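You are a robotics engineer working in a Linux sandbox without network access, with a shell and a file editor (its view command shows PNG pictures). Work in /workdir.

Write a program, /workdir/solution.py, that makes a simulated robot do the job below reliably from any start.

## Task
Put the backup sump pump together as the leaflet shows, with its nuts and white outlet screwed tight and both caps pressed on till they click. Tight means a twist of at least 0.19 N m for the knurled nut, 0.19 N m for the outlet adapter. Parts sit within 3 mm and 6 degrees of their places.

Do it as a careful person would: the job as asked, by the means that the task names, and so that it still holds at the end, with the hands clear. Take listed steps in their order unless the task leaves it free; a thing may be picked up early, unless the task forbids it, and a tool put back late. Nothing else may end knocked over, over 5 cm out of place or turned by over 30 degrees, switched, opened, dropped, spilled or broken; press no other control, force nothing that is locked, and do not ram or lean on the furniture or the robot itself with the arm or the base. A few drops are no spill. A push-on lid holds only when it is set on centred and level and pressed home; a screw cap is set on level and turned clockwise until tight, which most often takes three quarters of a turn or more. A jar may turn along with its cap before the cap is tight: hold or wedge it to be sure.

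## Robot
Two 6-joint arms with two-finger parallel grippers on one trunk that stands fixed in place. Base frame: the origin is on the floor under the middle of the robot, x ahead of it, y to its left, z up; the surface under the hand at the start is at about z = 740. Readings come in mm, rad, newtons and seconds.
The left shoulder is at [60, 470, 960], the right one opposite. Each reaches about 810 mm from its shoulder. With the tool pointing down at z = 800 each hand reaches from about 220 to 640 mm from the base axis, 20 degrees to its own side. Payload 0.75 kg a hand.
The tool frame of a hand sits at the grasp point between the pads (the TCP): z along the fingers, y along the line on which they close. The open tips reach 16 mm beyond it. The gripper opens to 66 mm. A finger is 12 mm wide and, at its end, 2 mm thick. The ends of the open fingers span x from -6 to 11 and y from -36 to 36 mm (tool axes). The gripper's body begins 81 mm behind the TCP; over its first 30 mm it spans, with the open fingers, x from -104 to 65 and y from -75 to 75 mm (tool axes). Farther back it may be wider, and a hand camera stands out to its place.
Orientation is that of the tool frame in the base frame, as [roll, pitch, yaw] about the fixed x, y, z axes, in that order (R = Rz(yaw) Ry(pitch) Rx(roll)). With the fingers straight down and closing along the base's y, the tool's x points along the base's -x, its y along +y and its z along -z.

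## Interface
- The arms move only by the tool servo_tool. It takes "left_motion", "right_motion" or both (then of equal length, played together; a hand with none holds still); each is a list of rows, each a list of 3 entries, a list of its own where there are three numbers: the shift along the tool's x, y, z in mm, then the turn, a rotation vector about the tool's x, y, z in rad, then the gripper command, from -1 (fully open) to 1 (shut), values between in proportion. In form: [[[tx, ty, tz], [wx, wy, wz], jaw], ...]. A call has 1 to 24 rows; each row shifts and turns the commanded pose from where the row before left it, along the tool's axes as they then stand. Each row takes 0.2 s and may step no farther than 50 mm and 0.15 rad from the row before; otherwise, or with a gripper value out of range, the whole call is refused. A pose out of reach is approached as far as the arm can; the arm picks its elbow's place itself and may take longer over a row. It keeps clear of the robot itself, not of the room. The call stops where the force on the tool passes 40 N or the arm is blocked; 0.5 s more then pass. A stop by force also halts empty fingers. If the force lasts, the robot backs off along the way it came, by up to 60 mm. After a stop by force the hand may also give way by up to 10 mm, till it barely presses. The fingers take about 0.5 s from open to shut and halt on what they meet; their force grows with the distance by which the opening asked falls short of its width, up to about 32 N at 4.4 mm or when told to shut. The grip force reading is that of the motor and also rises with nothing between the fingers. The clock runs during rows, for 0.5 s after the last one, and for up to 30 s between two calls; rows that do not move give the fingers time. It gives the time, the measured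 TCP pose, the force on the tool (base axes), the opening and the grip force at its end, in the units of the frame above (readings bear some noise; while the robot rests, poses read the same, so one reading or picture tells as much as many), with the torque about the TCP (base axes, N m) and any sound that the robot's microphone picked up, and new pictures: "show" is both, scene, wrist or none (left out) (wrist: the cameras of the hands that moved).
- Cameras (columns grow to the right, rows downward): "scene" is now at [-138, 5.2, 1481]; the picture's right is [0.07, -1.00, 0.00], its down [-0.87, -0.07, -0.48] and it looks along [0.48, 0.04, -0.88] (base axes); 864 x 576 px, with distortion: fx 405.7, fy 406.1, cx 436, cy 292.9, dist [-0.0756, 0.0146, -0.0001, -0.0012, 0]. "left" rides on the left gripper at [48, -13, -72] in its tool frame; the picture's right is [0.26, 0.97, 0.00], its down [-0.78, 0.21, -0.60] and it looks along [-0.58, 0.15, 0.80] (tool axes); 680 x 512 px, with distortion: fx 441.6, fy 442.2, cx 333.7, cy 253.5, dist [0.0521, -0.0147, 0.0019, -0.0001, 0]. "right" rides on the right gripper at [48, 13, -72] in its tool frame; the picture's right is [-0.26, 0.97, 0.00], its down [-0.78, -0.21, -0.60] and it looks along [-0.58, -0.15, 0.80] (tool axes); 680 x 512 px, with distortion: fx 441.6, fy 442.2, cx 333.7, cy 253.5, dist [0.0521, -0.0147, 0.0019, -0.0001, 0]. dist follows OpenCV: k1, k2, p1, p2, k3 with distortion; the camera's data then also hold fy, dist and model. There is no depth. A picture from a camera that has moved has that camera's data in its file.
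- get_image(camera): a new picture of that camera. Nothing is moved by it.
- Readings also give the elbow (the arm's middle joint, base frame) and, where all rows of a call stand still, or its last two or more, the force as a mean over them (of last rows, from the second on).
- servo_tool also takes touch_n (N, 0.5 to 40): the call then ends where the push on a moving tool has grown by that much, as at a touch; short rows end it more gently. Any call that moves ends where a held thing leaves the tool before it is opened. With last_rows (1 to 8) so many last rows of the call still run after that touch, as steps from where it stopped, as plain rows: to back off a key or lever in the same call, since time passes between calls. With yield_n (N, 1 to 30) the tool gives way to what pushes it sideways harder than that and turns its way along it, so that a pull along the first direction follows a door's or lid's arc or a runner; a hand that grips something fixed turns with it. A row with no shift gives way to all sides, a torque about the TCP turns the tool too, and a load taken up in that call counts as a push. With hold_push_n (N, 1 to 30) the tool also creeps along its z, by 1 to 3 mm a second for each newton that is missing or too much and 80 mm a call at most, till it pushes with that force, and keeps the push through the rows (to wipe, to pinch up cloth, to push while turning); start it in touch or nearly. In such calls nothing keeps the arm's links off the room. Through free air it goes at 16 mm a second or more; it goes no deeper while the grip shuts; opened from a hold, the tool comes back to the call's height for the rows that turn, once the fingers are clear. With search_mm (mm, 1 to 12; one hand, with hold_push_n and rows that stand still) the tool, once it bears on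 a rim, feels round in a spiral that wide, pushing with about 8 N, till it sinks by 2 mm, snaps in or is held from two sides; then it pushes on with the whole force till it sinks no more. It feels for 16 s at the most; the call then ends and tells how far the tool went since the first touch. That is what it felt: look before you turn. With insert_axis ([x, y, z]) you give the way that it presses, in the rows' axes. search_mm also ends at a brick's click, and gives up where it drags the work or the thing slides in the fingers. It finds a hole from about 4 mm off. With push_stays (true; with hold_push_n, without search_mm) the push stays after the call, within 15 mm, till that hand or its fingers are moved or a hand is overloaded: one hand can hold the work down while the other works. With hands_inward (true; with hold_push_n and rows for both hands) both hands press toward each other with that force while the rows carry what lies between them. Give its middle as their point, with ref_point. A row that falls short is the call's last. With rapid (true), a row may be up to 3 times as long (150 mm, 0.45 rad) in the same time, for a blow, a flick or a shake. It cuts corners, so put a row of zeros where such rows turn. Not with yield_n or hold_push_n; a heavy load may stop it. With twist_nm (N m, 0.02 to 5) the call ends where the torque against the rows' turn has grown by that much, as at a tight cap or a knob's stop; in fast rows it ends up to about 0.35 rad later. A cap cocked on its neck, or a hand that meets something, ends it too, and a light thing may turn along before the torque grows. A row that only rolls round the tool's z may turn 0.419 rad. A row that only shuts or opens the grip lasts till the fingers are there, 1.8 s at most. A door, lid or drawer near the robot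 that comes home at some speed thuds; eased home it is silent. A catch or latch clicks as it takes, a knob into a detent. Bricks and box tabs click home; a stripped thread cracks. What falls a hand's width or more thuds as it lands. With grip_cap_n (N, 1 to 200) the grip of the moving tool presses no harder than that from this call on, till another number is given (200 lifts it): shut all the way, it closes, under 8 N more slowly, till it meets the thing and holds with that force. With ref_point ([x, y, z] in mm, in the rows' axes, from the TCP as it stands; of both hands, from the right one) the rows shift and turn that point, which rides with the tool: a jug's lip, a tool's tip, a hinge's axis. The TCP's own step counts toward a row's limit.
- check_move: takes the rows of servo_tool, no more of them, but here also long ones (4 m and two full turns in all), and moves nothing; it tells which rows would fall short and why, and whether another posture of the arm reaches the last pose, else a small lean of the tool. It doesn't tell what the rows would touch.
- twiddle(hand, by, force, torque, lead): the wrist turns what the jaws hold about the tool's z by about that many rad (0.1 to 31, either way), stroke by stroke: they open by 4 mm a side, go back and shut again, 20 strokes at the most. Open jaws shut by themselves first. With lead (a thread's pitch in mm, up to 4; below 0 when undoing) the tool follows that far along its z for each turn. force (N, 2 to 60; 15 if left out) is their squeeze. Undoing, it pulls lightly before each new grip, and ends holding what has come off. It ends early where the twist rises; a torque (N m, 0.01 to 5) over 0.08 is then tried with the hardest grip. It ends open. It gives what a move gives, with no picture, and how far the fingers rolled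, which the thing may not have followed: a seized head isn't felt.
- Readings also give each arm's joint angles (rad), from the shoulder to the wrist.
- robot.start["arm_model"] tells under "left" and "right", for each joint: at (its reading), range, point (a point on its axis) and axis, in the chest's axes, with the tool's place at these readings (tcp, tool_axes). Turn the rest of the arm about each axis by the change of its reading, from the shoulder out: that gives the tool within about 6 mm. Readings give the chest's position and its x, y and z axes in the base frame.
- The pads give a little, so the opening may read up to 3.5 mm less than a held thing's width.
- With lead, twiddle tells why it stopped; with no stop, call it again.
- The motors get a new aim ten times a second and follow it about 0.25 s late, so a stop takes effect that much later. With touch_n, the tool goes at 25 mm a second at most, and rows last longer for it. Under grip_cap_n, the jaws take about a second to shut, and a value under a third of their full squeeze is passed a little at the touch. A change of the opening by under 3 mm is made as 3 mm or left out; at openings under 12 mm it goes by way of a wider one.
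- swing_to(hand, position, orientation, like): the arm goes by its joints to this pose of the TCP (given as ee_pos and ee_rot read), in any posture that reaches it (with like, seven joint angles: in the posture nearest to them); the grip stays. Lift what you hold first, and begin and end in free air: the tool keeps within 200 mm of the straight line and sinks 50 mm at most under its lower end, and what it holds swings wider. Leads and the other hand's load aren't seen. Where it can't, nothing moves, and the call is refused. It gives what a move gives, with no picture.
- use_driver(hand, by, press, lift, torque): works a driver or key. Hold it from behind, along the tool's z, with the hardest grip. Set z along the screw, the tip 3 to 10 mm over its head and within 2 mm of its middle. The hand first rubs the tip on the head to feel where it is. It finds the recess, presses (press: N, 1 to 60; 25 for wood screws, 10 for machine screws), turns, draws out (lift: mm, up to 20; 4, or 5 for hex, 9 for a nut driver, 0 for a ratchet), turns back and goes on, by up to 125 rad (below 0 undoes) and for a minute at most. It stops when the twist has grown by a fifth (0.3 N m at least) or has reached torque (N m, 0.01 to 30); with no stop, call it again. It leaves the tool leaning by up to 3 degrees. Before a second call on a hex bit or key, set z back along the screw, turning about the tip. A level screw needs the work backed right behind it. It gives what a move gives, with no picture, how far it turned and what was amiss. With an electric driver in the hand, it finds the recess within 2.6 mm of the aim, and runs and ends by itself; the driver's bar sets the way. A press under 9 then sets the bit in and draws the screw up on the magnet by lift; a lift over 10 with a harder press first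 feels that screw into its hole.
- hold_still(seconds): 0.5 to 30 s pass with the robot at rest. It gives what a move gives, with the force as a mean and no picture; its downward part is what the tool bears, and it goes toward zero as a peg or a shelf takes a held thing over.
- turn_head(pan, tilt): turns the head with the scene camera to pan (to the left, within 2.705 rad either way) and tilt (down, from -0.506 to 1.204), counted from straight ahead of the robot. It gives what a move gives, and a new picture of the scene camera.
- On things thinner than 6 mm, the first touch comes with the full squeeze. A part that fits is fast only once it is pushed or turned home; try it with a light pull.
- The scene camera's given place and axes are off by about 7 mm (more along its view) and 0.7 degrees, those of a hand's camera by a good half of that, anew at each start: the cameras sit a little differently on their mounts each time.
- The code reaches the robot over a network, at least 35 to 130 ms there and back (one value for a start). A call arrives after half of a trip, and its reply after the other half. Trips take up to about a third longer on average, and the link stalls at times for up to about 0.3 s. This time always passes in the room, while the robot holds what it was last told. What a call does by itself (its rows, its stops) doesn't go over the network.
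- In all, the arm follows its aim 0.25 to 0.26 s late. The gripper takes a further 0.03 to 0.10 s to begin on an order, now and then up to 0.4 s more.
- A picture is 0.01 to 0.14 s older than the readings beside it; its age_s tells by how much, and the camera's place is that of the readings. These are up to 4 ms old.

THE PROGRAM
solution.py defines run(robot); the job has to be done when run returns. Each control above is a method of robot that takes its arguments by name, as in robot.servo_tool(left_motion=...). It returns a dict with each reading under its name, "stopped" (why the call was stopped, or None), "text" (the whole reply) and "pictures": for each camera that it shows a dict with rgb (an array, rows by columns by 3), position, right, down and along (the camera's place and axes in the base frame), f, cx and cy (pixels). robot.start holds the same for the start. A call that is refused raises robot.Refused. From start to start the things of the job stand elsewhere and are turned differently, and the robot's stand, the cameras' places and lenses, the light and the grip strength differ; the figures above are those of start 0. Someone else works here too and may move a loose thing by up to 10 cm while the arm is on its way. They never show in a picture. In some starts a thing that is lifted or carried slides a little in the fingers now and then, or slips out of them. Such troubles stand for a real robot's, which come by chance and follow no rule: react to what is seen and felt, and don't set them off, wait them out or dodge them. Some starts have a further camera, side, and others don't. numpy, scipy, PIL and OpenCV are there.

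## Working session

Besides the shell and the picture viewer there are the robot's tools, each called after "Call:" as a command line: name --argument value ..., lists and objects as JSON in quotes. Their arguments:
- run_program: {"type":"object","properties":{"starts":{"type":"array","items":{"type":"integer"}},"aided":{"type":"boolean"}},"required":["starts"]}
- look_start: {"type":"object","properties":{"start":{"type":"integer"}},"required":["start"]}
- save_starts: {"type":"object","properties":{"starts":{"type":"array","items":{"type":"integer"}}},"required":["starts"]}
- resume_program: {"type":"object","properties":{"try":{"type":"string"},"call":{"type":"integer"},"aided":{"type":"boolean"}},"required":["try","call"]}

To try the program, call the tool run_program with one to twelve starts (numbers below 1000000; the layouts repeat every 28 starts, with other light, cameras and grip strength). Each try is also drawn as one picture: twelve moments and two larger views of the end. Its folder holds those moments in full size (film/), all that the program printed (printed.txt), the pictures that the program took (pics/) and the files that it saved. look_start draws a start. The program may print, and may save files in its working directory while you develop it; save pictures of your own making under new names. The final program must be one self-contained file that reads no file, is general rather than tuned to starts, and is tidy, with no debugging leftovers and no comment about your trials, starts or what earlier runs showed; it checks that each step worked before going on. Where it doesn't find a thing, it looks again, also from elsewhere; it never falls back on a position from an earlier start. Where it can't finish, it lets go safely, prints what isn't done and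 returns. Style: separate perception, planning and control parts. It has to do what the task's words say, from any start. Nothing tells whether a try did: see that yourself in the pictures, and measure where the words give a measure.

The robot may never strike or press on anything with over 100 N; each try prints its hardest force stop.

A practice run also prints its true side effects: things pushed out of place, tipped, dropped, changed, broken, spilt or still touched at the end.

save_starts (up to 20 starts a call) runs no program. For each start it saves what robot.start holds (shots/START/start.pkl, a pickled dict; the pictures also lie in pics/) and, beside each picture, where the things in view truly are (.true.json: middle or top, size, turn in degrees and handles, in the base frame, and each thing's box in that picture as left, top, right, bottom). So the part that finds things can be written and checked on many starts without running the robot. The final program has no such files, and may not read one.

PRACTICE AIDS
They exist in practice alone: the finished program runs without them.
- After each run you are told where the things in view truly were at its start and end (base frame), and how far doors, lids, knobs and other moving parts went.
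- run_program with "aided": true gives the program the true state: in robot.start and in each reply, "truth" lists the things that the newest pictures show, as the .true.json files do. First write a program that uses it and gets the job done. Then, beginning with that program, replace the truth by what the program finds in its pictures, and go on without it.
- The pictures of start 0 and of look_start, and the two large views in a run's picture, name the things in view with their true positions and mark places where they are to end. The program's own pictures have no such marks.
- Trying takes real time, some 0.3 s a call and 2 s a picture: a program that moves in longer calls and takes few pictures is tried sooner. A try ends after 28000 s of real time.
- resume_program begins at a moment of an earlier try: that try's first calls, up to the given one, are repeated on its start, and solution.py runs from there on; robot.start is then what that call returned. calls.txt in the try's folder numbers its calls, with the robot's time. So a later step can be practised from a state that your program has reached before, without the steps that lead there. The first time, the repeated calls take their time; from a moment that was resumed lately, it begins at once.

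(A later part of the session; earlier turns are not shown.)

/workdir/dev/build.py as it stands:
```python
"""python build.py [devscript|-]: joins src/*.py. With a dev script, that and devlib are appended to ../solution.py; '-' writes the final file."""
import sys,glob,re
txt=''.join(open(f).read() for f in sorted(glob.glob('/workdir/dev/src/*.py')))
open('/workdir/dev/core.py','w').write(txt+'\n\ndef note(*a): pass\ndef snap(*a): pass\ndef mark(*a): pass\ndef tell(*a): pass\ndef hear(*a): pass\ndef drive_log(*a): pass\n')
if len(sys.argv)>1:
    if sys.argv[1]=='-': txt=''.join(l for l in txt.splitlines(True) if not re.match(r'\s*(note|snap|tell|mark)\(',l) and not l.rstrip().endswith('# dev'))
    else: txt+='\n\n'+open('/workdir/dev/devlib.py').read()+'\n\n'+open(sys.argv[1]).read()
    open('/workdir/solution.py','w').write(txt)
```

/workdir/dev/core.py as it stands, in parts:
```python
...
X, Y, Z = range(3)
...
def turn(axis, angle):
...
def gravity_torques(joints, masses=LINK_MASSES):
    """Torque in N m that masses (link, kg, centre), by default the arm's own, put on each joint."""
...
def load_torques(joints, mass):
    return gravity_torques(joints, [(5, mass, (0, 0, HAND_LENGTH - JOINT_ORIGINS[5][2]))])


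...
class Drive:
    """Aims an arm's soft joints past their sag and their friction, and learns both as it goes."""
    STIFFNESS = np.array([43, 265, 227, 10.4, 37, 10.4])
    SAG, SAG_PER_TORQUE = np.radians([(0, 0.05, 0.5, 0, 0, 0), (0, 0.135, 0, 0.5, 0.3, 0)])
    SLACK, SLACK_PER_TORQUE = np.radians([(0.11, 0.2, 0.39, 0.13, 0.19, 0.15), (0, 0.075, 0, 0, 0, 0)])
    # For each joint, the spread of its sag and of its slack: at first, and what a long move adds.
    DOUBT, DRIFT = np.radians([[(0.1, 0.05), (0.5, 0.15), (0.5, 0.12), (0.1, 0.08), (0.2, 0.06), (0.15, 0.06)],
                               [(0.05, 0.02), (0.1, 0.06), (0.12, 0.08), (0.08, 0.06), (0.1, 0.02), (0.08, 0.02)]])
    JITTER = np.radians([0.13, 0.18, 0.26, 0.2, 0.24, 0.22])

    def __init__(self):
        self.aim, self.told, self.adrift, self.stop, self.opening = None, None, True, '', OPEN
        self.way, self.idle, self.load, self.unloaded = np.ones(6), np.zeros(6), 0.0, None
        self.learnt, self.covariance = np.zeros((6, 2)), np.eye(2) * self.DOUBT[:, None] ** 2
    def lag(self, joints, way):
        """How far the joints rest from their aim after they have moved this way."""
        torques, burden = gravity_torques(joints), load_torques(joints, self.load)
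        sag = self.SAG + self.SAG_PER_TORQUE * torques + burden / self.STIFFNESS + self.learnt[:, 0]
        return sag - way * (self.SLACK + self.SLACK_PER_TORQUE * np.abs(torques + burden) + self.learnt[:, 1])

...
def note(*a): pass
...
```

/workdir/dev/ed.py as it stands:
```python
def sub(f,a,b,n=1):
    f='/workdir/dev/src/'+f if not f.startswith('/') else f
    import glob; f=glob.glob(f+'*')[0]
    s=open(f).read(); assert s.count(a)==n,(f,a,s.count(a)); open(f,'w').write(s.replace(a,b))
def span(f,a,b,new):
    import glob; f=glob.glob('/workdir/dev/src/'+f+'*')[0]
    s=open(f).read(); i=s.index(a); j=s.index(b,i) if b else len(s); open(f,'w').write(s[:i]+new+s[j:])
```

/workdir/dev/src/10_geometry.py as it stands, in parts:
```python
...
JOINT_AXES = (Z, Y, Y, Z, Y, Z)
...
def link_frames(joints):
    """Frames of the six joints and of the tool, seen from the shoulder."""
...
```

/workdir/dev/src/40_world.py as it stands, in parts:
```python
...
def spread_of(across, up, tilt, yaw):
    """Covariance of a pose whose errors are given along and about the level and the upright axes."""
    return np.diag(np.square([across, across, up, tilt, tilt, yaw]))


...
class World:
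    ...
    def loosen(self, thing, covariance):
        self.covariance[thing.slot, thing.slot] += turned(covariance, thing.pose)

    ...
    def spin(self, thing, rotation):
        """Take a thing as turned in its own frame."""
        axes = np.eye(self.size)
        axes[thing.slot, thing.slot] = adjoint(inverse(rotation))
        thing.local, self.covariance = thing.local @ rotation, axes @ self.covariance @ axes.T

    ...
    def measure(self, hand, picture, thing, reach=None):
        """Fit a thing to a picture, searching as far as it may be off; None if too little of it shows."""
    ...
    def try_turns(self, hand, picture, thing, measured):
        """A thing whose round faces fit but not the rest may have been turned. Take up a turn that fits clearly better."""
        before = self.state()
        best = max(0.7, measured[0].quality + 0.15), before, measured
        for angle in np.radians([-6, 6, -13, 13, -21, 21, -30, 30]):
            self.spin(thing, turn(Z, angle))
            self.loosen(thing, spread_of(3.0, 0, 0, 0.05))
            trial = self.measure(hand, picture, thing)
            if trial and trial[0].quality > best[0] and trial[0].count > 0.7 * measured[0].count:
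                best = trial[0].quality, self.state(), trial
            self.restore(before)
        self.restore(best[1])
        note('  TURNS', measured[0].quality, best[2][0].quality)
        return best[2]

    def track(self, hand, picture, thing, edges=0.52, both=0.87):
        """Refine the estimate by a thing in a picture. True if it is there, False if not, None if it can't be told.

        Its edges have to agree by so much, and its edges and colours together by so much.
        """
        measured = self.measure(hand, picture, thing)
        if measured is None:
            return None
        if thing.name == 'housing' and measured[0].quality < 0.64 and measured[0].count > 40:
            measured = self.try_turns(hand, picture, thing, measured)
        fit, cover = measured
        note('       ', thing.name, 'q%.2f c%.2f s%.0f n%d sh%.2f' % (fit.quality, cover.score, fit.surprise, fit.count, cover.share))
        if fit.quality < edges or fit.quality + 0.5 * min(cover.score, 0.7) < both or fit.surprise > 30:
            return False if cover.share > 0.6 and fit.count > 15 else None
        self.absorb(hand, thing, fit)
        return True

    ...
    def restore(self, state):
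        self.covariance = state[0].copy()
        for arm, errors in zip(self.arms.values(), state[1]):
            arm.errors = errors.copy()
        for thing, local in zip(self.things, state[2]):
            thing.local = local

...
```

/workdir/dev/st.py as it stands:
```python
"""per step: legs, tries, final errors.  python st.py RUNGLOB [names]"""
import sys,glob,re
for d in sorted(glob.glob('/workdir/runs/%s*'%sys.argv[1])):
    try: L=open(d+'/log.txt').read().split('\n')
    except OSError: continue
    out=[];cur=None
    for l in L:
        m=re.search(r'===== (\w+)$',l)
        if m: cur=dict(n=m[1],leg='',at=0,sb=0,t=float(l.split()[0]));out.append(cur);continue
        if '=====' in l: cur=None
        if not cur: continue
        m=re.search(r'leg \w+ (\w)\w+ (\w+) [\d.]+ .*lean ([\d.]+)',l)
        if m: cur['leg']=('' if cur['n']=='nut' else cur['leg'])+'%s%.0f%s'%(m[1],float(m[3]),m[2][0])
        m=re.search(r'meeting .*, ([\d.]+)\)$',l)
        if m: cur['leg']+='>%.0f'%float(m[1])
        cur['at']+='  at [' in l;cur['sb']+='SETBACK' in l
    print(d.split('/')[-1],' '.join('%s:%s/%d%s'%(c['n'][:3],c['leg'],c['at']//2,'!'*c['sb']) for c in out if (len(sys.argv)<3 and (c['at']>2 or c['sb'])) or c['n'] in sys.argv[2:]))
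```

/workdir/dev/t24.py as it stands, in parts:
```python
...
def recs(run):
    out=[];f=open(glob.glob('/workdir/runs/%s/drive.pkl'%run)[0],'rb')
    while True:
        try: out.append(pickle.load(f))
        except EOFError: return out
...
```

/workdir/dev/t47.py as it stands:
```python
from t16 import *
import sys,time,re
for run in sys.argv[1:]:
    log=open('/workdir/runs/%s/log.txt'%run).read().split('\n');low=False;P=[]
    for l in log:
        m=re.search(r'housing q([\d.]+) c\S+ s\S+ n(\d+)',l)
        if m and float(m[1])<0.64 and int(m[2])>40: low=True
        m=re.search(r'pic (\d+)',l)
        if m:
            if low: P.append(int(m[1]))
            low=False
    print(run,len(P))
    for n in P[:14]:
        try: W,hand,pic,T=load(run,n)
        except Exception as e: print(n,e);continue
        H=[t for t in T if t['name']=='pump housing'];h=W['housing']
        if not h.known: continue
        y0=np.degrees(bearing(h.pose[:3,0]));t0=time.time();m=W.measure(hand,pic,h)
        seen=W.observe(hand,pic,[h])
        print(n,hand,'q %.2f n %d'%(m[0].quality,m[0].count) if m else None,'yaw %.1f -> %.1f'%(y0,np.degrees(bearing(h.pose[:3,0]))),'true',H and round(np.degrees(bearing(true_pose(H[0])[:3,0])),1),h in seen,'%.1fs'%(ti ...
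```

```bash
cd /workdir/dev; cat > e8.py <<'EOF'
from ed import *
sub('40',"measured[0].quality < 0.64 and measured[0].count > 40:","measured[0].quality < 0.64 and measured[0].count > 280:")
span('40','''        before = self.state()
        best = max(0.7''','''    def track(self, hand''','''        before, trials = self.state(), []
        for angle in np.radians([0, -6, 6, -13, 13, -21, 21, -30, 30]):
            self.spin(thing, turn(Z, angle))
            self.loosen(thing, spread_of(3.0, 0, 0, 0.05 * bool(angle)))
            trial = self.measure(hand, picture, thing)
            trials.append((trial[0].quality * min(1, trial[0].count / measured[0].count + 0.15) if trial else 0, self.state(), trial))
            self.restore(before)
        quality, state, trial = max(trials, key=lambda trial: trial[0])
        note('  TURNS', measured[0].quality, trials[0][0], quality)
        if quality < max(0.7, measured[0].quality + 0.15, trials[0][0] + 0.12):
            return measured
        self.restore(state)
        return trial

''')
EOF
python e8.py; sed -n '/def try_turns/,/def track/p' src/40_world.py; cat ed.py; python build.py; sed -i 's/int(m\[2\])>40/int(m[2])>250/' t47.py; OMP_NUM_THREADS=1 python t47.py 046_start10 046_start5 046_start6 046_start7 046_start20 046_start22 2>&1 | grep -v "^ " | head -90
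```

```text
    def try_turns(self, hand, picture, thing, measured):
        """A thing whose round faces fit but not the rest may have been turned. Take up a turn that fits clearly better."""
        before, trials = self.state(), []
        for angle in np.radians([0, -6, 6, -13, 13, -21, 21, -30, 30]):
            self.spin(thing, turn(Z, angle))
            self.loosen(thing, spread_of(3.0, 0, 0, 0.05 * bool(angle)))
            trial = self.measure(hand, picture, thing)
            trials.append((trial[0].quality * min(1, trial[0].count / measured[0].count + 0.15) if trial else 0, self.state(), trial))
            self.restore(before)
        quality, state, trial = max(trials, key=lambda trial: trial[0])
        note('  TURNS', measured[0].quality, trials[0][0], quality)
        if quality < max(0.7, measured[0].quality + 0.15, trials[0][0] + 0.12):
            return measured
        self.restore(state)
        return trial

    def track(self, hand, picture, thing, edges=0.52, both=0.87):
def sub(f,a,b,n=1):
    f='/workdir/dev/src/'+f if not f.startswith('/') else f
    import glob; f=glob.glob(f+'*')[0]
    s=open(f).read(); assert s.count(a)==n,(f,a,s.count(a)); open(f,'w').write(s.replace(a,b))
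def span(f,a,b,new):
    import glob; f=glob.glob('/workdir/dev/src/'+f+'*')[0]
    s=open(f).read(); i=s.index(a); j=s.index(b,i) if b else len(s); open(f,'w').write(s[:i]+new+s[j:])
046_start10 18
64 left q 0.56 n 300 yaw -85.8 -> -87.9 true -81.0 True 1.3s
65 left q 0.51 n 316 yaw -87.9 -> -78.1 true -76.0 True 1.3s
66 right q 0.47 n 577 yaw -85.9 -> -76.9 true -76.0 True 1.5s
67 right q 0.53 n 544 yaw -85.5 -> -77.1 true -76.0 True 1.3s
68 right q 0.55 n 546 yaw -85.5 -> -77.0 true -76.0 True 1.6s
69 right q 0.57 n 502 yaw -85.6 -> -85.4 true -76.0 True 2.0s
74 right q 0.39 n 405 yaw -85.4 -> -77.9 true -76.0 True 1.6s
75 left q 0.49 n 626 yaw -85.4 -> -77.7 true -76.0 True 1.6s
76 left q 0.55 n 592 yaw -85.4 -> -77.6 true -76.0 True 1.6s
77 right q 0.44 n 398 yaw -85.3 -> -77.8 true -76.0 True 1.5s
78 left q 0.51 n 623 yaw -85.3 -> -77.6 true -76.0 True 1.7s
79 left q 0.50 n 634 yaw -85.3 -> -77.7 true -76.0 True 1.5s
80 right q 0.42 n 397 yaw -85.3 -> -77.8 true -76.0 True 1.4s
81 right q 0.41 n 435 yaw -85.3 -> -77.8 true -76.0 True 1.2s
046_start5 1
24 left q 0.51 n 385 yaw -91.9 -> -91.9 true -92.0 False 1.1s
046_start6 0
046_start7 0
046_start20 0
046_start22 2
36 left q 0.52 n 350 yaw -93.1 -> -93.1 true -93.0 False 1.1s
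46 left q 0.48 n 370 yaw -89.8 -> -89.8 true -86.0 False 1.6s
```

```bash
cd /workdir/dev; W=200 ./lg 046_start10 | sed -n '/===== motor/,/===== nut/p' | grep -v " pic " | head -70; cat t46.py; sed -n '/^def gravity_torques/,/^def tip_motion/p' src/10_geometry.py
```

```text
 550.8 [real 574] ===== motor
 550.8 leg motor left goal 9.35 goal [ 1.6 10.2] lean 45.0
 561.1   settle [-0.1  0.8  0.5]
 563.6   settle [ 0.1 -0.6 -0.3]
 565.3   shut motor 55.1 32.7
 565.3   slide [-9.6  2.7  0. ] torque 12.946844873461407 left [-9.6  2.7  0. ]
 567.9   in hand [-0.1  0.2 -0.2  0.2 -0.1 -0.2]
 589.0   REGAINED motor
 591.0   at [10.8 -3.7 53.8] tilt 3.45 [0. 0.]
 592.7   at [10.6 -3.1 44. ] tilt 3.27 [0. 0.]
 592.7   settle [ -0.8 -11.    9. ]
 594.1   settle [-0.9 -9.2  6.3]
 595.2   settle [-1.8 -7.7  5.3]
 598.2   lowered [ 6.9 -0.6 31.9] tilt 0.34 [-3.3, 1.8, 0.9]
 598.2    TRUE pump housing in housing [0. 0. 0.] foot [740.0, 824.0] tilt 0 yaw -76.0
 598.2    TRUE pump motor in housing [ 6.4 -1.  84. ] foot [824.0, 897.0] tilt 0 yaw -75.0
 600.5   at [ 8.3 -2.4 53.5] tilt 2.09 [0. 0.]
 602.6   at [ 6.4 -1.7 41.7] tilt 1.98 [0. 0.]
 602.6   settle [-0.3 -6.6  6.7]
 603.7   settle [-0.6 -6.3  5.8]
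 604.4   settle [-0.6 -6.2  5.7]
 607.0   lowered [ 7.6 -2.5 32. ] tilt 1.77 [0.9, 1.1, 5.8]
 607.0    TRUE pump housing in housing [0. 0. 0.] foot [740.0, 824.0] tilt 0 yaw -76.0
 607.0    TRUE pump motor in housing [ 6. -2. 84.] foot [824.0, 897.0] tilt 0 yaw -76.0
 609.3   at [ 6.6 -2.1 50.4] tilt 1.3 [2. 0.]
 611.4   at [ 6.9 -0.9 40.2] tilt 1.13 [2. 0.]
 611.4   settle [ 0.2 -5.   5.2]
 612.4   settle [-0.2 -4.4  4.4]
 613.2   settle [ 0.  -3.   3.1]
 615.5   lowered [ 5.6  0.1 31.8] tilt 0.33 [-4.3, 3.0, 5.2]
 615.5    TRUE pump housing in housing [0. 0. 0.] foot [740.0, 824.0] tilt 0 yaw -76.0
 615.5    TRUE pump motor in housing [ 5.3 -0.7 84. ] foot [824.0, 897.0] tilt 0 yaw -76.0
 617.8   at [ 2.4 -0.4 51.3] tilt 1.22 [-2.  0.]
 619.7   at [ 1.  -0.6 38.8] tilt 1.07 [-2.  0.]
 619.7   settle [ 0.  -3.   3.8]
 620.8   settle [-0.5 -2.7  2. ]
 621.8   settle [ 1.6 -2.8  2.8]
 624.3   lowered [ 0.4 -0.4 24.2] tilt 1.51 [1.0, 0.2, -1.3]
 624.3    TRUE pump housing in housing [0. 0. 0.] foot [740.0, 824.0] tilt 0 yaw -76.0
 624.3    TRUE pump motor in housing [-0.8 -0.3 76.5] foot [814.0, 892.0] tilt 2 yaw -76.0
 626.4   lowered [-0.  -0.3 -0.4] tilt 0.28 [-5.6, 5.0, -0.5]
 626.4    TRUE pump housing in housing [0. 0. 0.] foot [740.0, 824.0] tilt 0 yaw -76.0
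 626.4    TRUE pump motor in housing [-0.  -0.5 52. ] foot [792.0, 866.0] tilt 0 yaw -77.0
 629.2   rests [ 0.1 -0.4 -0.3] tilt 0.28
 629.2    TRUE pump housing in housing [0. 0. 0.] foot [740.0, 824.0] tilt 0 yaw -76.0
 629.2    TRUE pump motor in housing [-0.2 -1.5 52. ] foot [792.0, 865.0] tilt 0 yaw -77.0
 630.6 [real 684] CHECKPOINT fit motor call 253 630.6_946_-3578
 630.6 leg nut left goal 0.1 goal [ 0.1 30.6] lean 0.0
 630.6 leg nut left goal 0.25 goal [ 0.1 30.6] lean 0.0
 630.6 leg nut left goal 0.11 goal [ 0.1 30.6] lean 0.0
 630.6 [real 685] ===== nut
from t24 import *
run,a,b=sys.argv[1],float(sys.argv[2]),float(sys.argv[3]);d=np.degrees
for r in recs(run):
    if a<r['reply']['clock']<b: print('%5.0f'%r['reply']['clock'],'f%d n%2d'%(r['free'],len(r['path'])),'miss',d(r['end']-r['path'][-1]),'moved',d(r['end']-r['start']),'e-a',d(r['end']-r['aim']),'w',r['way'].astype(int))
print('q',d(r['end']))
def gravity_torques(joints, masses=LINK_MASSES):
    """Torque in N m that masses (link, kg, centre), by default the arm's own, put on each joint."""
    frames = link_frames(joints)
    torques = np.zeros(np.shape(joints))
    for link, mass, centre in masses:
        for i in range(link + 1):
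            lever, axis = spot(frames[link], centre) - frames[i][..., :3, 3], frames[i][..., :3, JOINT_AXES[i]]
            torques[..., i] += (axis[..., 1] * lever[..., 0] - axis[..., 0] * lever[..., 1]) * mass * 9.81e-3
    return torques


def load_torques(joints, mass):
    return gravity_torques(joints, [(5, mass, (0, 0, HAND_LENGTH - JOINT_ORIGINS[5][2]))])


def shoulder_torque(joints, mass):
    return (gravity_torques(joints) + load_torques(joints, mass))[..., 1]


def finger_corners(length):
    """Corners (x, distance outside the opening) of a finger's section at a length from its tip."""
    back, front = -1.8 - 0.354 * length, 8 + 0.204 * length
    inner, outer = 0.097 * length, 2.3 + 0.424 * length
    return np.array([(back, inner), (front, inner), (front, outer), (back, outer)])


def finger_point(side, corner, length, width):
    x, outside = finger_corners(length)[corner]
    return np.array([x, side * (width / 2 + outside), FINGERTIP - length])


def hand_spheres(hand, width):
    """Spheres (x, y, z, radius) that fill the gripper, in the tool frame."""
    spheres = [(x, y, -97, 18) for x in (-8, 8) for y in np.linspace(-63, 63, 6)]
    spheres += [(55, -13 * SIDE[hand], -88, 15), (-82, 0, -125, 30), (-45, 0, -125, 22), (0, 0, -130, 33),
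                (0, 0, -165, 33), (0, 0, -200, 38)]
    for side in (-1, 1):
        spheres += [(x, side * (width / 2 + 21), -64, 15) for x in (-18, 0, 18)]
        for length in (1.5, 5, 9.5, 15, 22, 30, 40, 52, 66):
            (back, inner), _, (front, outer), _ = finger_corners(length)
            radius = (outer - inner) / 2
            spheres += [(x, side * (width / 2 + inner + radius), FINGERTIP - length, radius)
                        for x in np.linspace(back + 0.8 * radius, front - 0.8 * radius, 3)]
    return np.array(spheres)


def corner_distance(a, b):
    """Signed distance from the region where both a and b are negative."""
    return np.hypot(np.maximum(a, 0), np.maximum(b, 0)) + np.minimum(np.maximum(a, b), 0)
```

```bash
cd /workdir/dev; cat t24.py | head -20; cat > t48.py <<'EOF'
from t24 import *
import glob,os
d=np.degrees
np.set_printoptions(precision=2,suppress=True,linewidth=200)
for run in sorted(glob.glob('/workdir/runs/04[0-6]*')):
    run=os.path.basename(run)
    try: R=recs(run)
    except Exception as e: continue
    k=0
    for r in R:
        if r['load']>0.5 and r['free'] and r['done'] and (len(r['path'])>6 or k<1):
            b=load_torques(r['end'],r['load']);k+=1
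            if k<3: print(run,r['hand'][0],'%5.0f'%r['reply']['clock'],'burden',b[1:],'g3 %.2f'%gravity_torques(r['end'])[3],'e-a',d(r['end']-r['aim'])[1:],'miss',d(r['end']-r['path'][-1])[3:])
EOF
python t48.py
```

```text
from core import *
import pickle,glob,sys
np.set_printoptions(precision=2,suppress=True,linewidth=220)
def recs(run):
    out=[];f=open(glob.glob('/workdir/runs/%s/drive.pkl'%run)[0],'rb')
    while True:
        try: out.append(pickle.load(f))
        except EOFError: return out
if __name__=='__main__':
    for r in sorted(glob.glob('/workdir/runs/04*/drive.pkl')): print(r,len(recs(r.split('/')[-2])),end='; ')
    print()
    R=recs(sys.argv[1]);hand=sys.argv[2];j=[int(c) for c in sys.argv[3]]
    for r in R:
        if r['hand']!=hand: continue
        d=np.degrees;T=gravity_torques(r['end'])
        print('%5.0f n%2d f%d s%d'%(r['reply']['clock'],len(r['path']),r['free'],r['still']),' | '.join('q%6.1f T%5.1f w%+d mv%6.2f dA%6.2f e-a%6.2f err%5.2f'%(d(r['end'][i]),T[i],r['way'][i],d(r['end'][i]-r['start'][i]),d(r['aim'][i]-r['aim0'][i]),d(r['end'][i]-r['aim'][i]),d(r['end'][i]-r['path'][-1][i])) for i in j))
043_start10 l   510 burden [ 3.63  1.87 -0.9  -0.48  0.  ] g3 -0.59 e-a [ 3.02  0.48 -0.41 -0.84 -0.42] miss [ 4.44  0.39 -0.43]
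043_start10 l   531 burden [ 3.58  2.2   0.87 -0.28  0.  ] g3 0.57 e-a [1.06 0.24 0.97 0.36 0.48] miss [-4.42  0.78  0.62]
043_start22 l   509 burden [ 3.91  2.39 -0.1   0.62 -0.  ] g3 -0.06 e-a [ 3.65  0.77  0.47  0.39 -0.52] miss [ 0.68 -1.04 -0.01]
043_start22 l   523 burden [ 3.2   1.91  0.67 -0.19 -0.  ] g3 0.44 e-a [ 1.64 -0.79  1.05  0.62 -0.75] miss [-3.12  0.44 -0.23]
043_start4 l   359 burden [ 3.46  2.06  0.34  0.2  -0.  ] g3 0.22 e-a [ 3.24  0.58  0.43  0.06 -0.16] miss [-1.29 -0.35 -0.06]
043_start4 l   372 burden [ 3.56  2.33 -0.24  0.33  0.  ] g3 -0.16 e-a [ 1.29 -0.47 -0.69  0.77  0.27] miss [ 1.25 -0.22  0.39]
043_start6 l   434 burden [ 4.    2.44  0.04  0.67 -0.  ] g3 0.03 e-a [ 3.64  0.19  0.23  0.84 -0.14] miss [-0.01 -0.4  -0.03]
043_start6 l   447 burden [3.63 2.52 0.04 0.65 0.  ] g3 0.03 e-a [ 1.44 -0.14  0.22  0.62 -0.08] miss [-0.01 -0.82  0.04]
046_start10 l   568 burden [ 3.84  2.1  -0.81 -0.33  0.  ] g3 -0.53 e-a [ 3.09  0.25 -0.39 -0.43 -0.33] miss [3.7  0.19 0.03]
046_start10 l   589 burden [ 3.55  2.07  0.94 -0.3   0.  ] g3 0.62 e-a [ 0.73  0.65  0.99 -0.24  0.37] miss [-5.1  -0.12  0.72]
046_start20 l   382 burden [3.91 2.38 0.17 0.56 0.  ] g3 0.11 e-a [ 3.    1.24 -0.3   0.09  0.48] miss [-1.04 -0.67  0.19]
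046_start20 l   392 burden [ 3.7   2.55 -0.    0.64  0.  ] g3 -0.00 e-a [ 2.57  0.73 -0.31  0.22  0.34] miss [ 0.33 -0.8  -0.03]
046_start22 l   525 burden [ 3.9   2.35 -0.24  0.48 -0.  ] g3 -0.16 e-a [ 3.34  0.91 -0.08  0.38 -0.22] miss [ 1.09 -0.56 -0.48]
046_start22 l   539 burden [ 3.26  1.98  0.66 -0.13 -0.  ] g3 0.44 e-a [0.79 0.27 0.63 0.45 0.36] miss [-3.53  0.39  0.27]
046_start5 l   600 burden [ 3.62  2.11 -0.06  0.27  0.  ] g3 -0.04 e-a [ 2.78  1.35  0.32 -0.23 -0.17] miss [ 0.49 -0.56  0.19]
046_start5 l   610 burden [ 3.47  2.23 -0.1   0.25 -0.  ] g3 -0.07 e-a [ 0.95  0.41 -0.19  0.3   0.17] miss [ 0.46 -0.24  0.02]
046_start6 l   391 burden [3.87 2.32 0.07 0.49 0.  ] g3 0.04 e-a [ 2.92  1.11  0.38  0.2  -0.74] miss [-0.02 -0.52 -0.82]
046_start6 l   403 burden [ 3.59  2.4   0.08  0.46 -0.  ] g3 0.05 e-a [ 0.95  0.32  0.11  0.53 -0.35] miss [-0.41 -0.22  0.23]
046_start7 l   348 burden [ 3.7   2.09 -0.22  0.19  0.  ] g3 -0.15 e-a [ 3.04  1.17 -0.02  0.01 -0.09] miss [ 1.   -0.23 -0.16]
046_start7 l   364 burden [ 3.42  1.8   0.39 -0.29  0.  ] g3 0.25 e-a [0.87 0.15 0.53 0.06 0.4 ] miss [-2.05  0.44  0.38]
```

```bash
cd /workdir/dev; cat > t49.py <<'EOF'
from t24 import *
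import glob,os
d=np.degrees
X=[];Y=[]
for run in sorted(glob.glob('/workdir/runs/04[0-6]*')):
    run=os.path.basename(run)
    try: R=recs(run)
    except Exception as e: continue
    last={}
    for r in R:
        if not r['load']: last[r['hand']]=r['learnt']
        if r['load']>0.5 and r['free'] and r['done'] and r['hand'] in last:
            D=Drive();D.learnt=last[r['hand']];D.load=0.0
            moved=np.abs(r['end']-r['start'])>np.radians(0.5)
            res=d(r['end']-r['aim']-D.lag(r['end'],r['way']));b=load_torques(r['end'],r['load'])
            X.append((b,r['way'],moved));Y.append(res)
X=np.array(X);Y=np.array(Y)
for j in range(1,5):
    m=X[:,2,j]>0;A=np.c_[X[m,0,j],-X[m,1,j]*np.abs(X[m,0,j])];c=np.linalg.lstsq(A,Y[m,j],rcond=None)[0]
    print(j,m.sum(),'deg/Nm sag, slack',c,'rms',np.std(Y[m,j]-A@c),'now',d(1/Drive.STIFFNESS[j]),d(Drive.SLACK_PER_TORQUE[j]))
EOF
python t49.py
```

```text
1 67 deg/Nm sag, slack [0.17 0.04] rms 0.2002024399330645 now 0.21621048872861254 0.075
2 44 deg/Nm sag, slack [0.22 0.04] rms 0.3009910980986747 now 0.25240431503560495 0.0
3 46 deg/Nm sag, slack [0.35 0.24] rms 0.26843521717488494 now 5.509209568565607 0.0
4 64 deg/Nm sag, slack [ 0.09 -0.01] rms 0.32084223092287945 now 1.5485345814346574 0.0
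```

```bash
cd /workdir/dev; sed -n '/^def tip_motion/,/^def /p' src/10_geometry.py; cat > t50.py <<'EOF'
from t24 import *
import glob,os
d=np.degrees
X=[];Y=[];L=[]
for run in sorted(glob.glob('/workdir/runs/04[3-6]*')):
    run=os.path.basename(run)
    try: R=recs(run)
    except Exception as e: continue
    for r in R:
        if not r['done']: continue
        h=r['hand'];F=np.array(r['reply'][h+'_ft_force']);M=np.array(r['reply'][h+'_moment'])
        fr=link_frames(r['end']);tcp=fr[6][:3,3]
        tau=np.array([fr[i][:3,JOINT_AXES[i]]@(M+np.cross(tcp-fr[i][:3,3],F)/1000) for i in range(6)])
        X.append(r['end']-r['aim']);Y.append(tau);L.append((r['load'],*load_torques(r['end'],r['load']),*gravity_torques(r['end'])))
X,Y,L=map(np.array,(X,Y,L))
for j in range(6):
  for name,m in (('free',L[:,0]==0),('load',L[:,0]>0.5)):
    A=np.c_[X[m,j],L[m,7+j],L[m,1+j],np.ones(m.sum())];c=np.linalg.lstsq(A,Y[m,j],rcond=None)[0]
    print(j,name,m.sum(),'K,g,b,1',c,'rms %.3f'%np.std(Y[m,j]-A@c),'range',d(np.percentile(X[m,j],[0,1,99,100])))
EOF
python t50.py
```

```text
def tip_motion(joints):
    """How the fingertips shift and turn for a turn of each joint."""
    frames = link_frames(joints)
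    tip = spot(frames[6], PAD_TIP)
    return np.array([np.r_[np.cross(frame[:3, axis], tip - frame[:3, 3]), frame[:3, axis]]
                     for frame, axis in zip(frames, JOINT_AXES)]).T


def gravity_torques(joints, masses=LINK_MASSES):
0 free 5906 K,g,b,1 [12.28  0.    0.    0.01] rms 0.458 range [-1.18 -0.68  0.41  1.19]
0 load 158 K,g,b,1 [13.02  0.    0.   -0.03] rms 0.744 range [-0.5  -0.47  0.49  0.7 ]
1 free 5906 K,g,b,1 [55.71 -0.08  0.   -0.52] rms 1.507 range [-0.91 -0.25  3.52  5.45]
1 load 158 K,g,b,1 [96.23 -0.28  1.43 -2.91] rms 1.212 range [0.06 0.18 3.51 3.65]
2 free 5906 K,g,b,1 [41.8   0.11  0.   -0.86] rms 1.906 range [-6.34 -3.07  2.12  4.55]
2 load 158 K,g,b,1 [107.     0.58   0.3   -2.45] rms 1.107 range [-0.79 -0.73  1.69  1.79]
3 free 5906 K,g,b,1 [ 1.7   0.07  0.   -0.01] rms 0.157 range [-3.97 -0.95  0.83 11.  ]
3 load 158 K,g,b,1 [16.41  0.22  0.33 -0.  ] rms 0.351 range [-0.9  -0.66  1.34  1.58]
4 free 5906 K,g,b,1 [ 1.22  0.02  0.   -0.2 ] rms 1.503 range [-2.93 -1.43  1.96  3.62]
4 load 158 K,g,b,1 [51.32 -0.05 -0.08 -0.19] rms 1.091 range [-0.84 -0.68  1.02  1.2 ]
5 free 5906 K,g,b,1 [ 3.3   0.    0.   -0.01] rms 0.050 range [-10.99  -2.1    1.09   4.04]
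5 load 158 K,g,b,1 [ 1.52  0.   -0.   -0.02] rms 0.059 range [-1.73 -0.83  1.15  1.53]
```

```bash
cd /workdir/dev; cat > e8.py <<'EOF'
from ed import *
sub('60',"""    SAG, SAG_PER_TORQUE = np.radians([(0, 0.05, 0.5, 0, 0, 0), (0, 0.135, 0, 0.5, 0.3, 0)])
""","""    SAG, SAG_PER_TORQUE = np.radians([(0, 0.05, 0.5, 0, 0, 0), (0, 0.135, 0, 0.5, 0.3, 0)])
    SAG_PER_BURDEN = np.radians([0, 0.2, 0.24, 0.45, 0.15, 0])
""")
sub('60',"burden / self.STIFFNESS + self.learnt","self.SAG_PER_BURDEN * burden + self.learnt")
EOF
python e8.py; python build.py y1.py; cat y1.py
```

```text
def run(robot):
    robot=guard(robot,idle=400,total=4200)
    w,extra=begin(robot);steps=w.steps()
    first=extra.get('i',0)
    try:
        for i in range(first,len(steps)):
            s=steps[i];w.persist(*s);checkpoint(w,s[0].__name__+' '+(SEATS[s[1]].name if s[1:] else ''),i=i+1)
    except DeadEnd as e: note('GIVEN UP',e);print('given up',e)
    w.withdraw()
    note('== end')
```

Call:
run_program --starts '[0,1,2,3,8,9]' --aided true

```text
start 0: the program ran to its end; ended at 1568 s after 673 calls; force stops 0; side effects: none; picture: runs/047_start0/film.png
truly, at the start (base frame, mm): pump housing middle [444.0, -18.0, 782.0], turned 102.0 degrees; impeller shaft middle [590.0, -195.0, 782.0], turned -90.0 degrees; impeller middle [405.0, 451.0, 766.0], turned 157.0 degrees; seal ring middle [402.0, 302.0, 752.0], turned -90.0 degrees; pump motor middle [553.0, 235.0, 776.0], turned 73.0 degrees; check poppet middle [539.0, -438.0, 759.0], turned -144.0 degrees; riser pipe middle [481.0, -465.0, 780.0], turned 126.0 degrees; float rod middle [590.0, -315.0, 811.0], turned -90.0 degrees; float bumper middle [288.0, -32.0, 747.0], turned -90.0 degrees; float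 middle [422.0, -264.0, 765.0], turned 106.0 degrees; knurled nut middle [431.0, -199.0, 748.0], turned -77.0 degrees; knurled nut middle [603.0, -29.0, 748.0], turned -138.0 degrees; knurled nut middle [379.0, 194.0, 748.0], turned 156.0 degrees; terminal cap middle [667.0, 483.0, 750.0], turned -83.0 degrees; outlet adapter middle [510.0, -361.0, 763.0], turned 91.0 degrees; float stop middle [441.0, -356.0, 749.0], turned 31.0 degrees
truly, at the end (base frame, mm): pump housing middle [377.0, 53.0, 782.0], turned 92.0 degrees; pump motor middle [367.0, 46.0, 828.0], turned 91.0 degrees; riser pipe middle [374.0, 165.0, 855.0], turned -32.0 degrees; float rod middle [380.0, -69.0, 815.0], turned -51.0 degrees; float bumper middle [380.0, -69.0, 777.0], turned -141.0 degrees; float middle [381.0, -69.0, 809.0], turned 138.0 degrees; knurled nut middle [313.0, 45.0, 820.0], turned -119.0 degrees; knurled nut middle [407.0, 103.0, 820.0], turned -130.0 degrees; knurled nut middle [410.0, -8.0, 820.0], turned -6.0 degrees; terminal cap middle [377.0, 46.0, 864.0], turned -135.0 degrees; outlet adapter middle [374.0, 165.0, 814.0], turned -141.0 degrees; float stop middle [380.0, -69.0, 882.0], turned 63.0 degrees

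start 1: the program ran to its end; ended at 1503 s after 604 calls; force stops 0; side effects: none; picture: runs/047_start1/film.png
truly, at the start (base frame, mm): pump housing middle [476.0, 34.0, 782.0], turned -93.0 degrees; impeller shaft middle [590.0, -95.0, 782.0], turned -90.0 degrees; impeller middle [503.0, 484.0, 766.0], turned 18.0 degrees; seal ring middle [381.0, 366.0, 755.0], turned -93.0 degrees; pump motor middle [549.0, 280.0, 776.0], turned -179.0 degrees; check poppet middle [450.0, -204.0, 759.0], turned -95.0 degrees; riser pipe middle [391.0, -226.0, 780.0], turned -143.0 degrees; float rod middle [590.0, -215.0, 811.0], turned -90.0 degrees; float bumper middle [307.0, 120.0, 747.0], turned -2.0 degrees; float middle [311.0, 16.0, 765.0], turned -108.0 degrees; knurled nut middle [291.0, 228.0, 748.0], turned -58.0 degrees; knurled nut middle [436.0, -142.0, 748.0], turned 42.0 degrees; knurled nut middle [498.0, -191.0, 748.0], turned 124.0 degrees; terminal cap middle [760.0, 491.0, 750.0], turned -35.0 degrees; outlet adapter middle [508.0, -324.0, 763.0], turned 179.0 degrees; float stop middle [620.0, 86.0, 749.0], turned -52.0 degrees
truly, at the end (base frame, mm): pump housing middle [417.0, 102.0, 782.0], turned -86.0 degrees; impeller shaft middle [416.0, 108.0, 784.0], turned -66.0 degrees; impeller middle [416.0, 108.0, 790.0], turned -17.0 degrees; seal ring middle [416.0, 109.0, 789.0], turned -74.0 degrees; pump motor middle [426.0, 109.0, 828.0], turned -86.0 degrees; check poppet middle [425.0, -9.0, 795.0], turned -38.0 degrees; riser pipe middle [425.0, -10.0, 855.0], turned -78.0 degrees; float rod middle [408.0, 224.0, 815.0], turned 43.0 degrees; float bumper middle [408.0, 224.0, 777.0], turned -140.0 degrees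; float middle [408.0, 223.0, 809.0], turned -51.0 degrees; knurled nut middle [480.0, 113.0, 820.0], turned -72.0 degrees; knurled nut middle [380.0, 161.0, 820.0], turned 101.0 degrees; knurled nut middle [389.0, 50.0, 820.0], turned -177.0 degrees; terminal cap middle [416.0, 108.0, 864.0], turned -129.0 degrees; outlet adapter middle [425.0, -10.0, 814.0], turned -116.0 degrees; float stop middle [408.0, 224.0, 882.0], turned 147.0 degrees

start 2: the program ran to its end; ended at 559 s after 157 calls; force stops 0; side effects: none; picture: runs/047_start2/film.png
truly, at the start (base frame, mm): pump housing middle [524.0, 106.0, 782.0], turned -92.0 degrees; impeller shaft middle [590.0, -95.0, 782.0], turned -90.0 degrees; impeller middle [422.0, 559.0, 766.0], turned -111.0 degrees; seal ring middle [369.0, 369.0, 755.0], turned -87.0 degrees; pump motor middle [534.0, 336.0, 776.0], turned -85.0 degrees; check poppet middle [391.0, -70.0, 759.0], turned -119.0 degrees; riser pipe middle [627.0, -164.0, 780.0], turned -40.0 degrees; float rod middle [590.0, -215.0, 811.0], turned -90.0 degrees; float bumper middle [376.0, 114.0, 747.0], turned -131.0 degrees; float middle [583.0, -383.0, 765.0], turned -144.0 degrees; knurled nut middle [649.0, 140.0, 748.0], turned 129.0 degrees; knurled nut middle [325.0, -39.0, 748.0], turned -113.0 degrees; knurled nut middle [333.0, -101.0, 748.0], turned -151.0 degrees; terminal cap middle [592.0, 495.0, 750.0], turned 33.0 degrees; outlet adapter middle [442.0, -158.0, 763.0], turned 6.0 degrees; float stop middle [512.0, -107.0, 749.0], turned -131.0 degrees
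truly, at the end (base frame, mm): pump housing middle [442.0, 152.0, 782.0], turned -88.0 degrees; impeller shaft middle [442.0, 158.0, 784.0], turned -22.0 degrees; impeller middle [422.0, 465.0, 766.0], turned -111.0 degrees; seal ring middle [369.0, 369.0, 755.0], turned -87.0 degrees; pump motor middle [534.0, 336.0, 776.0], turned -85.0 degrees; check poppet middle [391.0, -70.0, 759.0], turned -119.0 degrees; riser pipe middle [627.0, -164.0, 780.0], turned -40.0 degrees; float rod middle [590.0, -215.0, 811.0], turned -90.0 degrees; float bumper middle [329.0, 68.0, 747.0], turned -138.0 degrees; float middle [583.0, -383.0, 765.0], turned -144.0 degrees; knurled nut middle [649.0, 140.0, 748.0], turned 129.0 degrees; knurled nut middle [325.0, -39.0, 748.0], turned -113.0 degrees; knurled nut middle [333.0, -101.0, 748.0], turned -151.0 degrees; terminal cap middle [592.0, 495.0, 750.0], turned 33.0 degrees; outlet adapter middle [442.0, -158.0, 763.0], turned 6.0 degrees; float stop middle [512.0, -107.0, 749.0], turned -131.0 degrees
given up not found: impeller

start 3: the program ran to its end; ended at 1401 s after 576 calls; force stops 0; side effects: none; picture: runs/047_start3/film.png
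truly, at the start (base frame, mm): pump housing middle [414.0, 80.0, 782.0], turned -94.0 degrees; impeller shaft middle [540.0, -95.0, 782.0], turned -90.0 degrees; impeller middle [380.0, 580.0, 766.0], turned 141.0 degrees; seal ring middle [328.0, 386.0, 755.0], turned -86.0 degrees; pump motor middle [487.0, 347.0, 776.0], turned 168.0 degrees; check poppet middle [587.0, -158.0, 759.0], turned -55.0 degrees; riser pipe middle [303.0, -105.0, 780.0], turned 96.0 degrees; float rod middle [540.0, -215.0, 811.0], turned -90.0 degrees; float bumper middle [344.0, -283.0, 747.0], turned 70.0 degrees; float middle [643.0, -269.0, 765.0], turned 157.0 degrees; knurled nut middle [291.0, 170.0, 748.0], turned -72.0 degrees; knurled nut middle [449.0, -136.0, 748.0], turned -175.0 degrees; knurled nut middle [532.0, 209.0, 748.0], turned -113.0 degrees; terminal cap middle [603.0, 490.0, 750.0], turned -108.0 degrees; outlet adapter middle [347.0, -176.0, 763.0], turned -57.0 degrees; float stop middle [238.0, 66.0, 749.0], turned 77.0 degrees
truly, at the end (base frame, mm): pump housing middle [414.0, 80.0, 782.0], turned -94.0 degrees; impeller shaft middle [414.0, 86.0, 784.0], turned -105.0 degrees; impeller middle [414.0, 86.0, 791.0], turned 79.0 degrees; seal ring middle [414.0, 87.0, 789.0], turned -158.0 degrees; pump motor middle [424.0, 85.0, 828.0], turned -94.0 degrees; check poppet middle [406.0, -31.0, 795.0], turned -37.0 degrees; riser pipe middle [406.0, -31.0, 855.0], turned 23.0 degrees; float rod middle [422.0, 202.0, 815.0], turned 77.0 degrees; float bumper middle [422.0, 202.0, 777.0], turned 149.0 degrees; float middle [423.0, 202.0, 809.0], turned -49.0 degrees; knurled nut middle [386.0, 144.0, 820.0], turned -81.0 degrees; knurled nut middle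 [378.0, 33.0, 820.0], turned 117.0 degrees; knurled nut middle [478.0, 82.0, 820.0], turned -134.0 degrees; terminal cap middle [414.0, 86.0, 864.0], turned -173.0 degrees; outlet adapter middle [406.0, -31.0, 814.0], turned -24.0 degrees; float stop middle [422.0, 202.0, 882.0], turned 108.0 degrees

start 8: the program ran to its end; ended at 1592 s after 647 calls; force stops 0; side effects: none; picture: runs/047_start8/film.png
truly, at the start (base frame, mm): pump housing middle [505.0, 114.0, 782.0], turned -90.0 degrees; impeller shaft middle [590.0, -95.0, 782.0], turned -90.0 degrees; impeller middle [397.0, 604.0, 766.0], turned 81.0 degrees; seal ring middle [335.0, 368.0, 752.0], turned -90.0 degrees; pump motor middle [554.0, 352.0, 776.0], turned -23.0 degrees; check poppet middle [392.0, -34.0, 759.0], turned 149.0 degrees; riser pipe middle [582.0, -341.0, 780.0], turned 24.0 degrees; float rod middle [590.0, -215.0, 811.0], turned -90.0 degrees; float bumper middle [613.0, 25.0, 747.0], turned -88.0 degrees; float middle [493.0, -195.0, 765.0], turned -21.0 degrees; knurled nut middle [390.0, 180.0, 748.0], turned 50.0 degrees; knurled nut middle [659.0, 133.0, 748.0], turned -166.0 degrees; knurled nut middle [408.0, -274.0, 748.0], turned 45.0 degrees; terminal cap middle [475.0, 511.0, 750.0], turned 79.0 degrees; outlet adapter middle [477.0, -80.0, 763.0], turned 114.0 degrees; float stop middle [305.0, -85.0, 749.0], turned 0.0 degrees
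truly, at the end (base frame, mm): pump housing middle [454.0, 151.0, 782.0], turned -88.0 degrees; impeller shaft middle [454.0, 157.0, 784.0], turned -23.0 degrees; impeller middle [454.0, 158.0, 790.0], turned 74.0 degrees; seal ring middle [455.0, 157.0, 789.0], turned -54.0 degrees; pump motor middle [464.0, 158.0, 828.0], turned -88.0 degrees; riser pipe middle [458.0, 39.0, 855.0], turned 116.0 degrees; float rod middle [450.0, 273.0, 815.0], turned 85.0 degrees; float middle [450.0, 273.0, 809.0], turned 34.0 degrees; knurled nut middle [518.0, 159.0, 820.0], turned 38.0 degrees; knurled nut middle [420.0, 211.0, 820.0], turned 116.0 degrees; knurled nut middle [424.0, 100.0, 820.0], turned 103.0 degrees; terminal cap middle [454.0, 158.0, 864.0], turned 22.0 degrees; outlet adapter middle [458.0, 39.0, 814.0], turned 167.0 degrees; float stop middle [450.0, 273.0, 882.0], turned 31.0 degrees; utility light switch middle [550.0, -546.0, 1204.0], turned to 50.0 degrees (shut 0.0, open 50.0)
truly, parts that move: utility light switch turns from 0 (shut) to 50 (open) degrees: 50 at the start, 50 to 50 on the way, 50 at the end

start 9: the program ran to its end; ended at 1390 s after 595 calls; force stops 0; side effects: none; picture: runs/047_start9/film.png
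truly, at the start (base frame, mm): pump housing middle [521.0, 147.0, 782.0], turned 80.0 degrees; impeller shaft middle [590.0, -95.0, 782.0], turned -90.0 degrees; impeller middle [534.0, 577.0, 766.0], turned 83.0 degrees; seal ring middle [375.0, 385.0, 755.0], turned -90.0 degrees; pump motor middle [541.0, 383.0, 776.0], turned -93.0 degrees; check poppet middle [505.0, -174.0, 759.0], turned -25.0 degrees; riser pipe middle [448.0, -147.0, 780.0], turned -144.0 degrees; float rod middle [590.0, -215.0, 811.0], turned -90.0 degrees; float bumper middle [360.0, -8.0, 747.0], turned 109.0 degrees; float middle [451.0, -273.0, 765.0], turned -114.0 degrees; knurled nut middle [306.0, 46.0, 748.0], turned 116.0 degrees; knurled nut middle [339.0, 246.0, 748.0], turned 143.0 degrees; knurled nut middle [466.0, -39.0, 748.0], turned -42.0 degrees; terminal cap middle [330.0, 504.0, 750.0], turned 117.0 degrees; outlet adapter middle [331.0, 122.0, 763.0], turned 30.0 degrees; float stop middle [403.0, -75.0, 749.0], turned -3.0 degrees
truly, at the end (base frame, mm): pump housing middle [495.0, 163.0, 782.0], turned 80.0 degrees; impeller shaft middle [494.0, 158.0, 784.0], turned 113.0 degrees; impeller middle [494.0, 158.0, 790.0], turned 54.0 degrees; seal ring middle [493.0, 157.0, 789.0], turned -143.0 degrees; pump motor middle [485.0, 159.0, 828.0], turned 79.0 degrees; check poppet middle [515.0, 274.0, 795.0], turned 72.0 degrees; riser pipe middle [515.0, 273.0, 855.0], turned -87.0 degrees; float rod middle [474.0, 43.0, 815.0], turned -99.0 degrees; float middle [474.0, 44.0, 809.0], turned 121.0 degrees; knurled nut middle [431.0, 169.0, 820.0], turned 133.0 degrees; knurled nut middle [536.0, 206.0, 820.0], turned 176.0 degrees; knurled nut middle [516.0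, 97.0, 820.0], turned -59.0 degrees; terminal cap middle [495.0, 158.0, 864.0], turned 107.0 degrees; outlet adapter middle [515.0, 273.0, 814.0], turned 57.0 degrees; float stop middle [474.0, 43.0, 882.0], turned 11.0 degrees; utility light switch middle [550.0, -545.0, 1204.0], turned to 50.0 degrees (shut 0.0, open 50.0)
truly, parts that move: utility light switch turns from 0 (shut) to 50 (open) degrees: 50 at the start, 50 to 50 on the way, 50 at the end
```

```bash
cd /workdir/dev; python st.py '047' | cut -c1-220; for s in 0 1 2 3 8 9; do echo "== $s"; W=150 ./lg 047_start$s | grep -E "SETBACK|REGAINED|HEARD|GIVEN|lost|TURNS"; done
```

```text
047_start0 sha:r10g/2 nut:r34g/1!! ada:r41g/0! ada:/2
047_start1 nut:r48g/2 ris:r10g/2
047_start2 sha:r48g/3 imp:l0g/0!
047_start3 imp:l0g/0!
047_start8 nut:r30g/0! nut:r30g/0!
047_start9 
== 0
 283.1   REGAINED impeller
 725.2 SETBACK the nut is not seen where it should be
 731.7 SETBACK the right arm was stopped on its way
1118.6 SETBACK the adapter is not seen where it should be
1507.8   HEARD heard: snap
1553.1   HEARD heard: snap
== 1
 214.2   TURNS 0.59 0.84 0.85
 292.5   REGAINED impeller
1254.9   REGAINED rod
1264.6   REGAINED rod
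1425.7   REGAINED cap
1434.2   HEARD heard: snap
1486.6   HEARD heard: snap
== 2
 257.7 SETBACK the impeller is not seen where it should be
 264.7 lost impeller
 544.9 GIVEN UP not found: impeller
== 3
 195.0 SETBACK the impeller is not seen where it should be
 201.9 lost impeller
1044.9   REGAINED riser
1195.3   REGAINED bumper
1214.0   REGAINED bumper
1352.6   HEARD heard: snap
1386.2   HEARD heard: snap
== 8
 138.9   TURNS 0.61 0.61 0.61
 208.7   REGAINED shaft
 215.5   REGAINED shaft
 217.3   TURNS 0.64 0.77 0.91
 217.3   REGAINED shaft
 220.2   REGAINED shaft
 224.6   REGAINED shaft
 226.3   REGAINED shaft
 670.3 SETBACK the nut is not seen where it should be
 691.3 lost nut
 732.5 SETBACK the right arm was stopped on its way
1283.9   REGAINED riser
1338.2   REGAINED rod
1339.9   REGAINED rod
1540.8   HEARD heard: snap
1580.0   HEARD heard: snap
== 9
 947.6   REGAINED poppet
 954.0   REGAINED poppet
 963.1   REGAINED poppet
 989.5   REGAINED adapter
 993.1   REGAINED adapter
 996.7   REGAINED adapter
1002.1   REGAINED adapter
1342.5   HEARD heard: snap
1375.0   HEARD heard: snap
```

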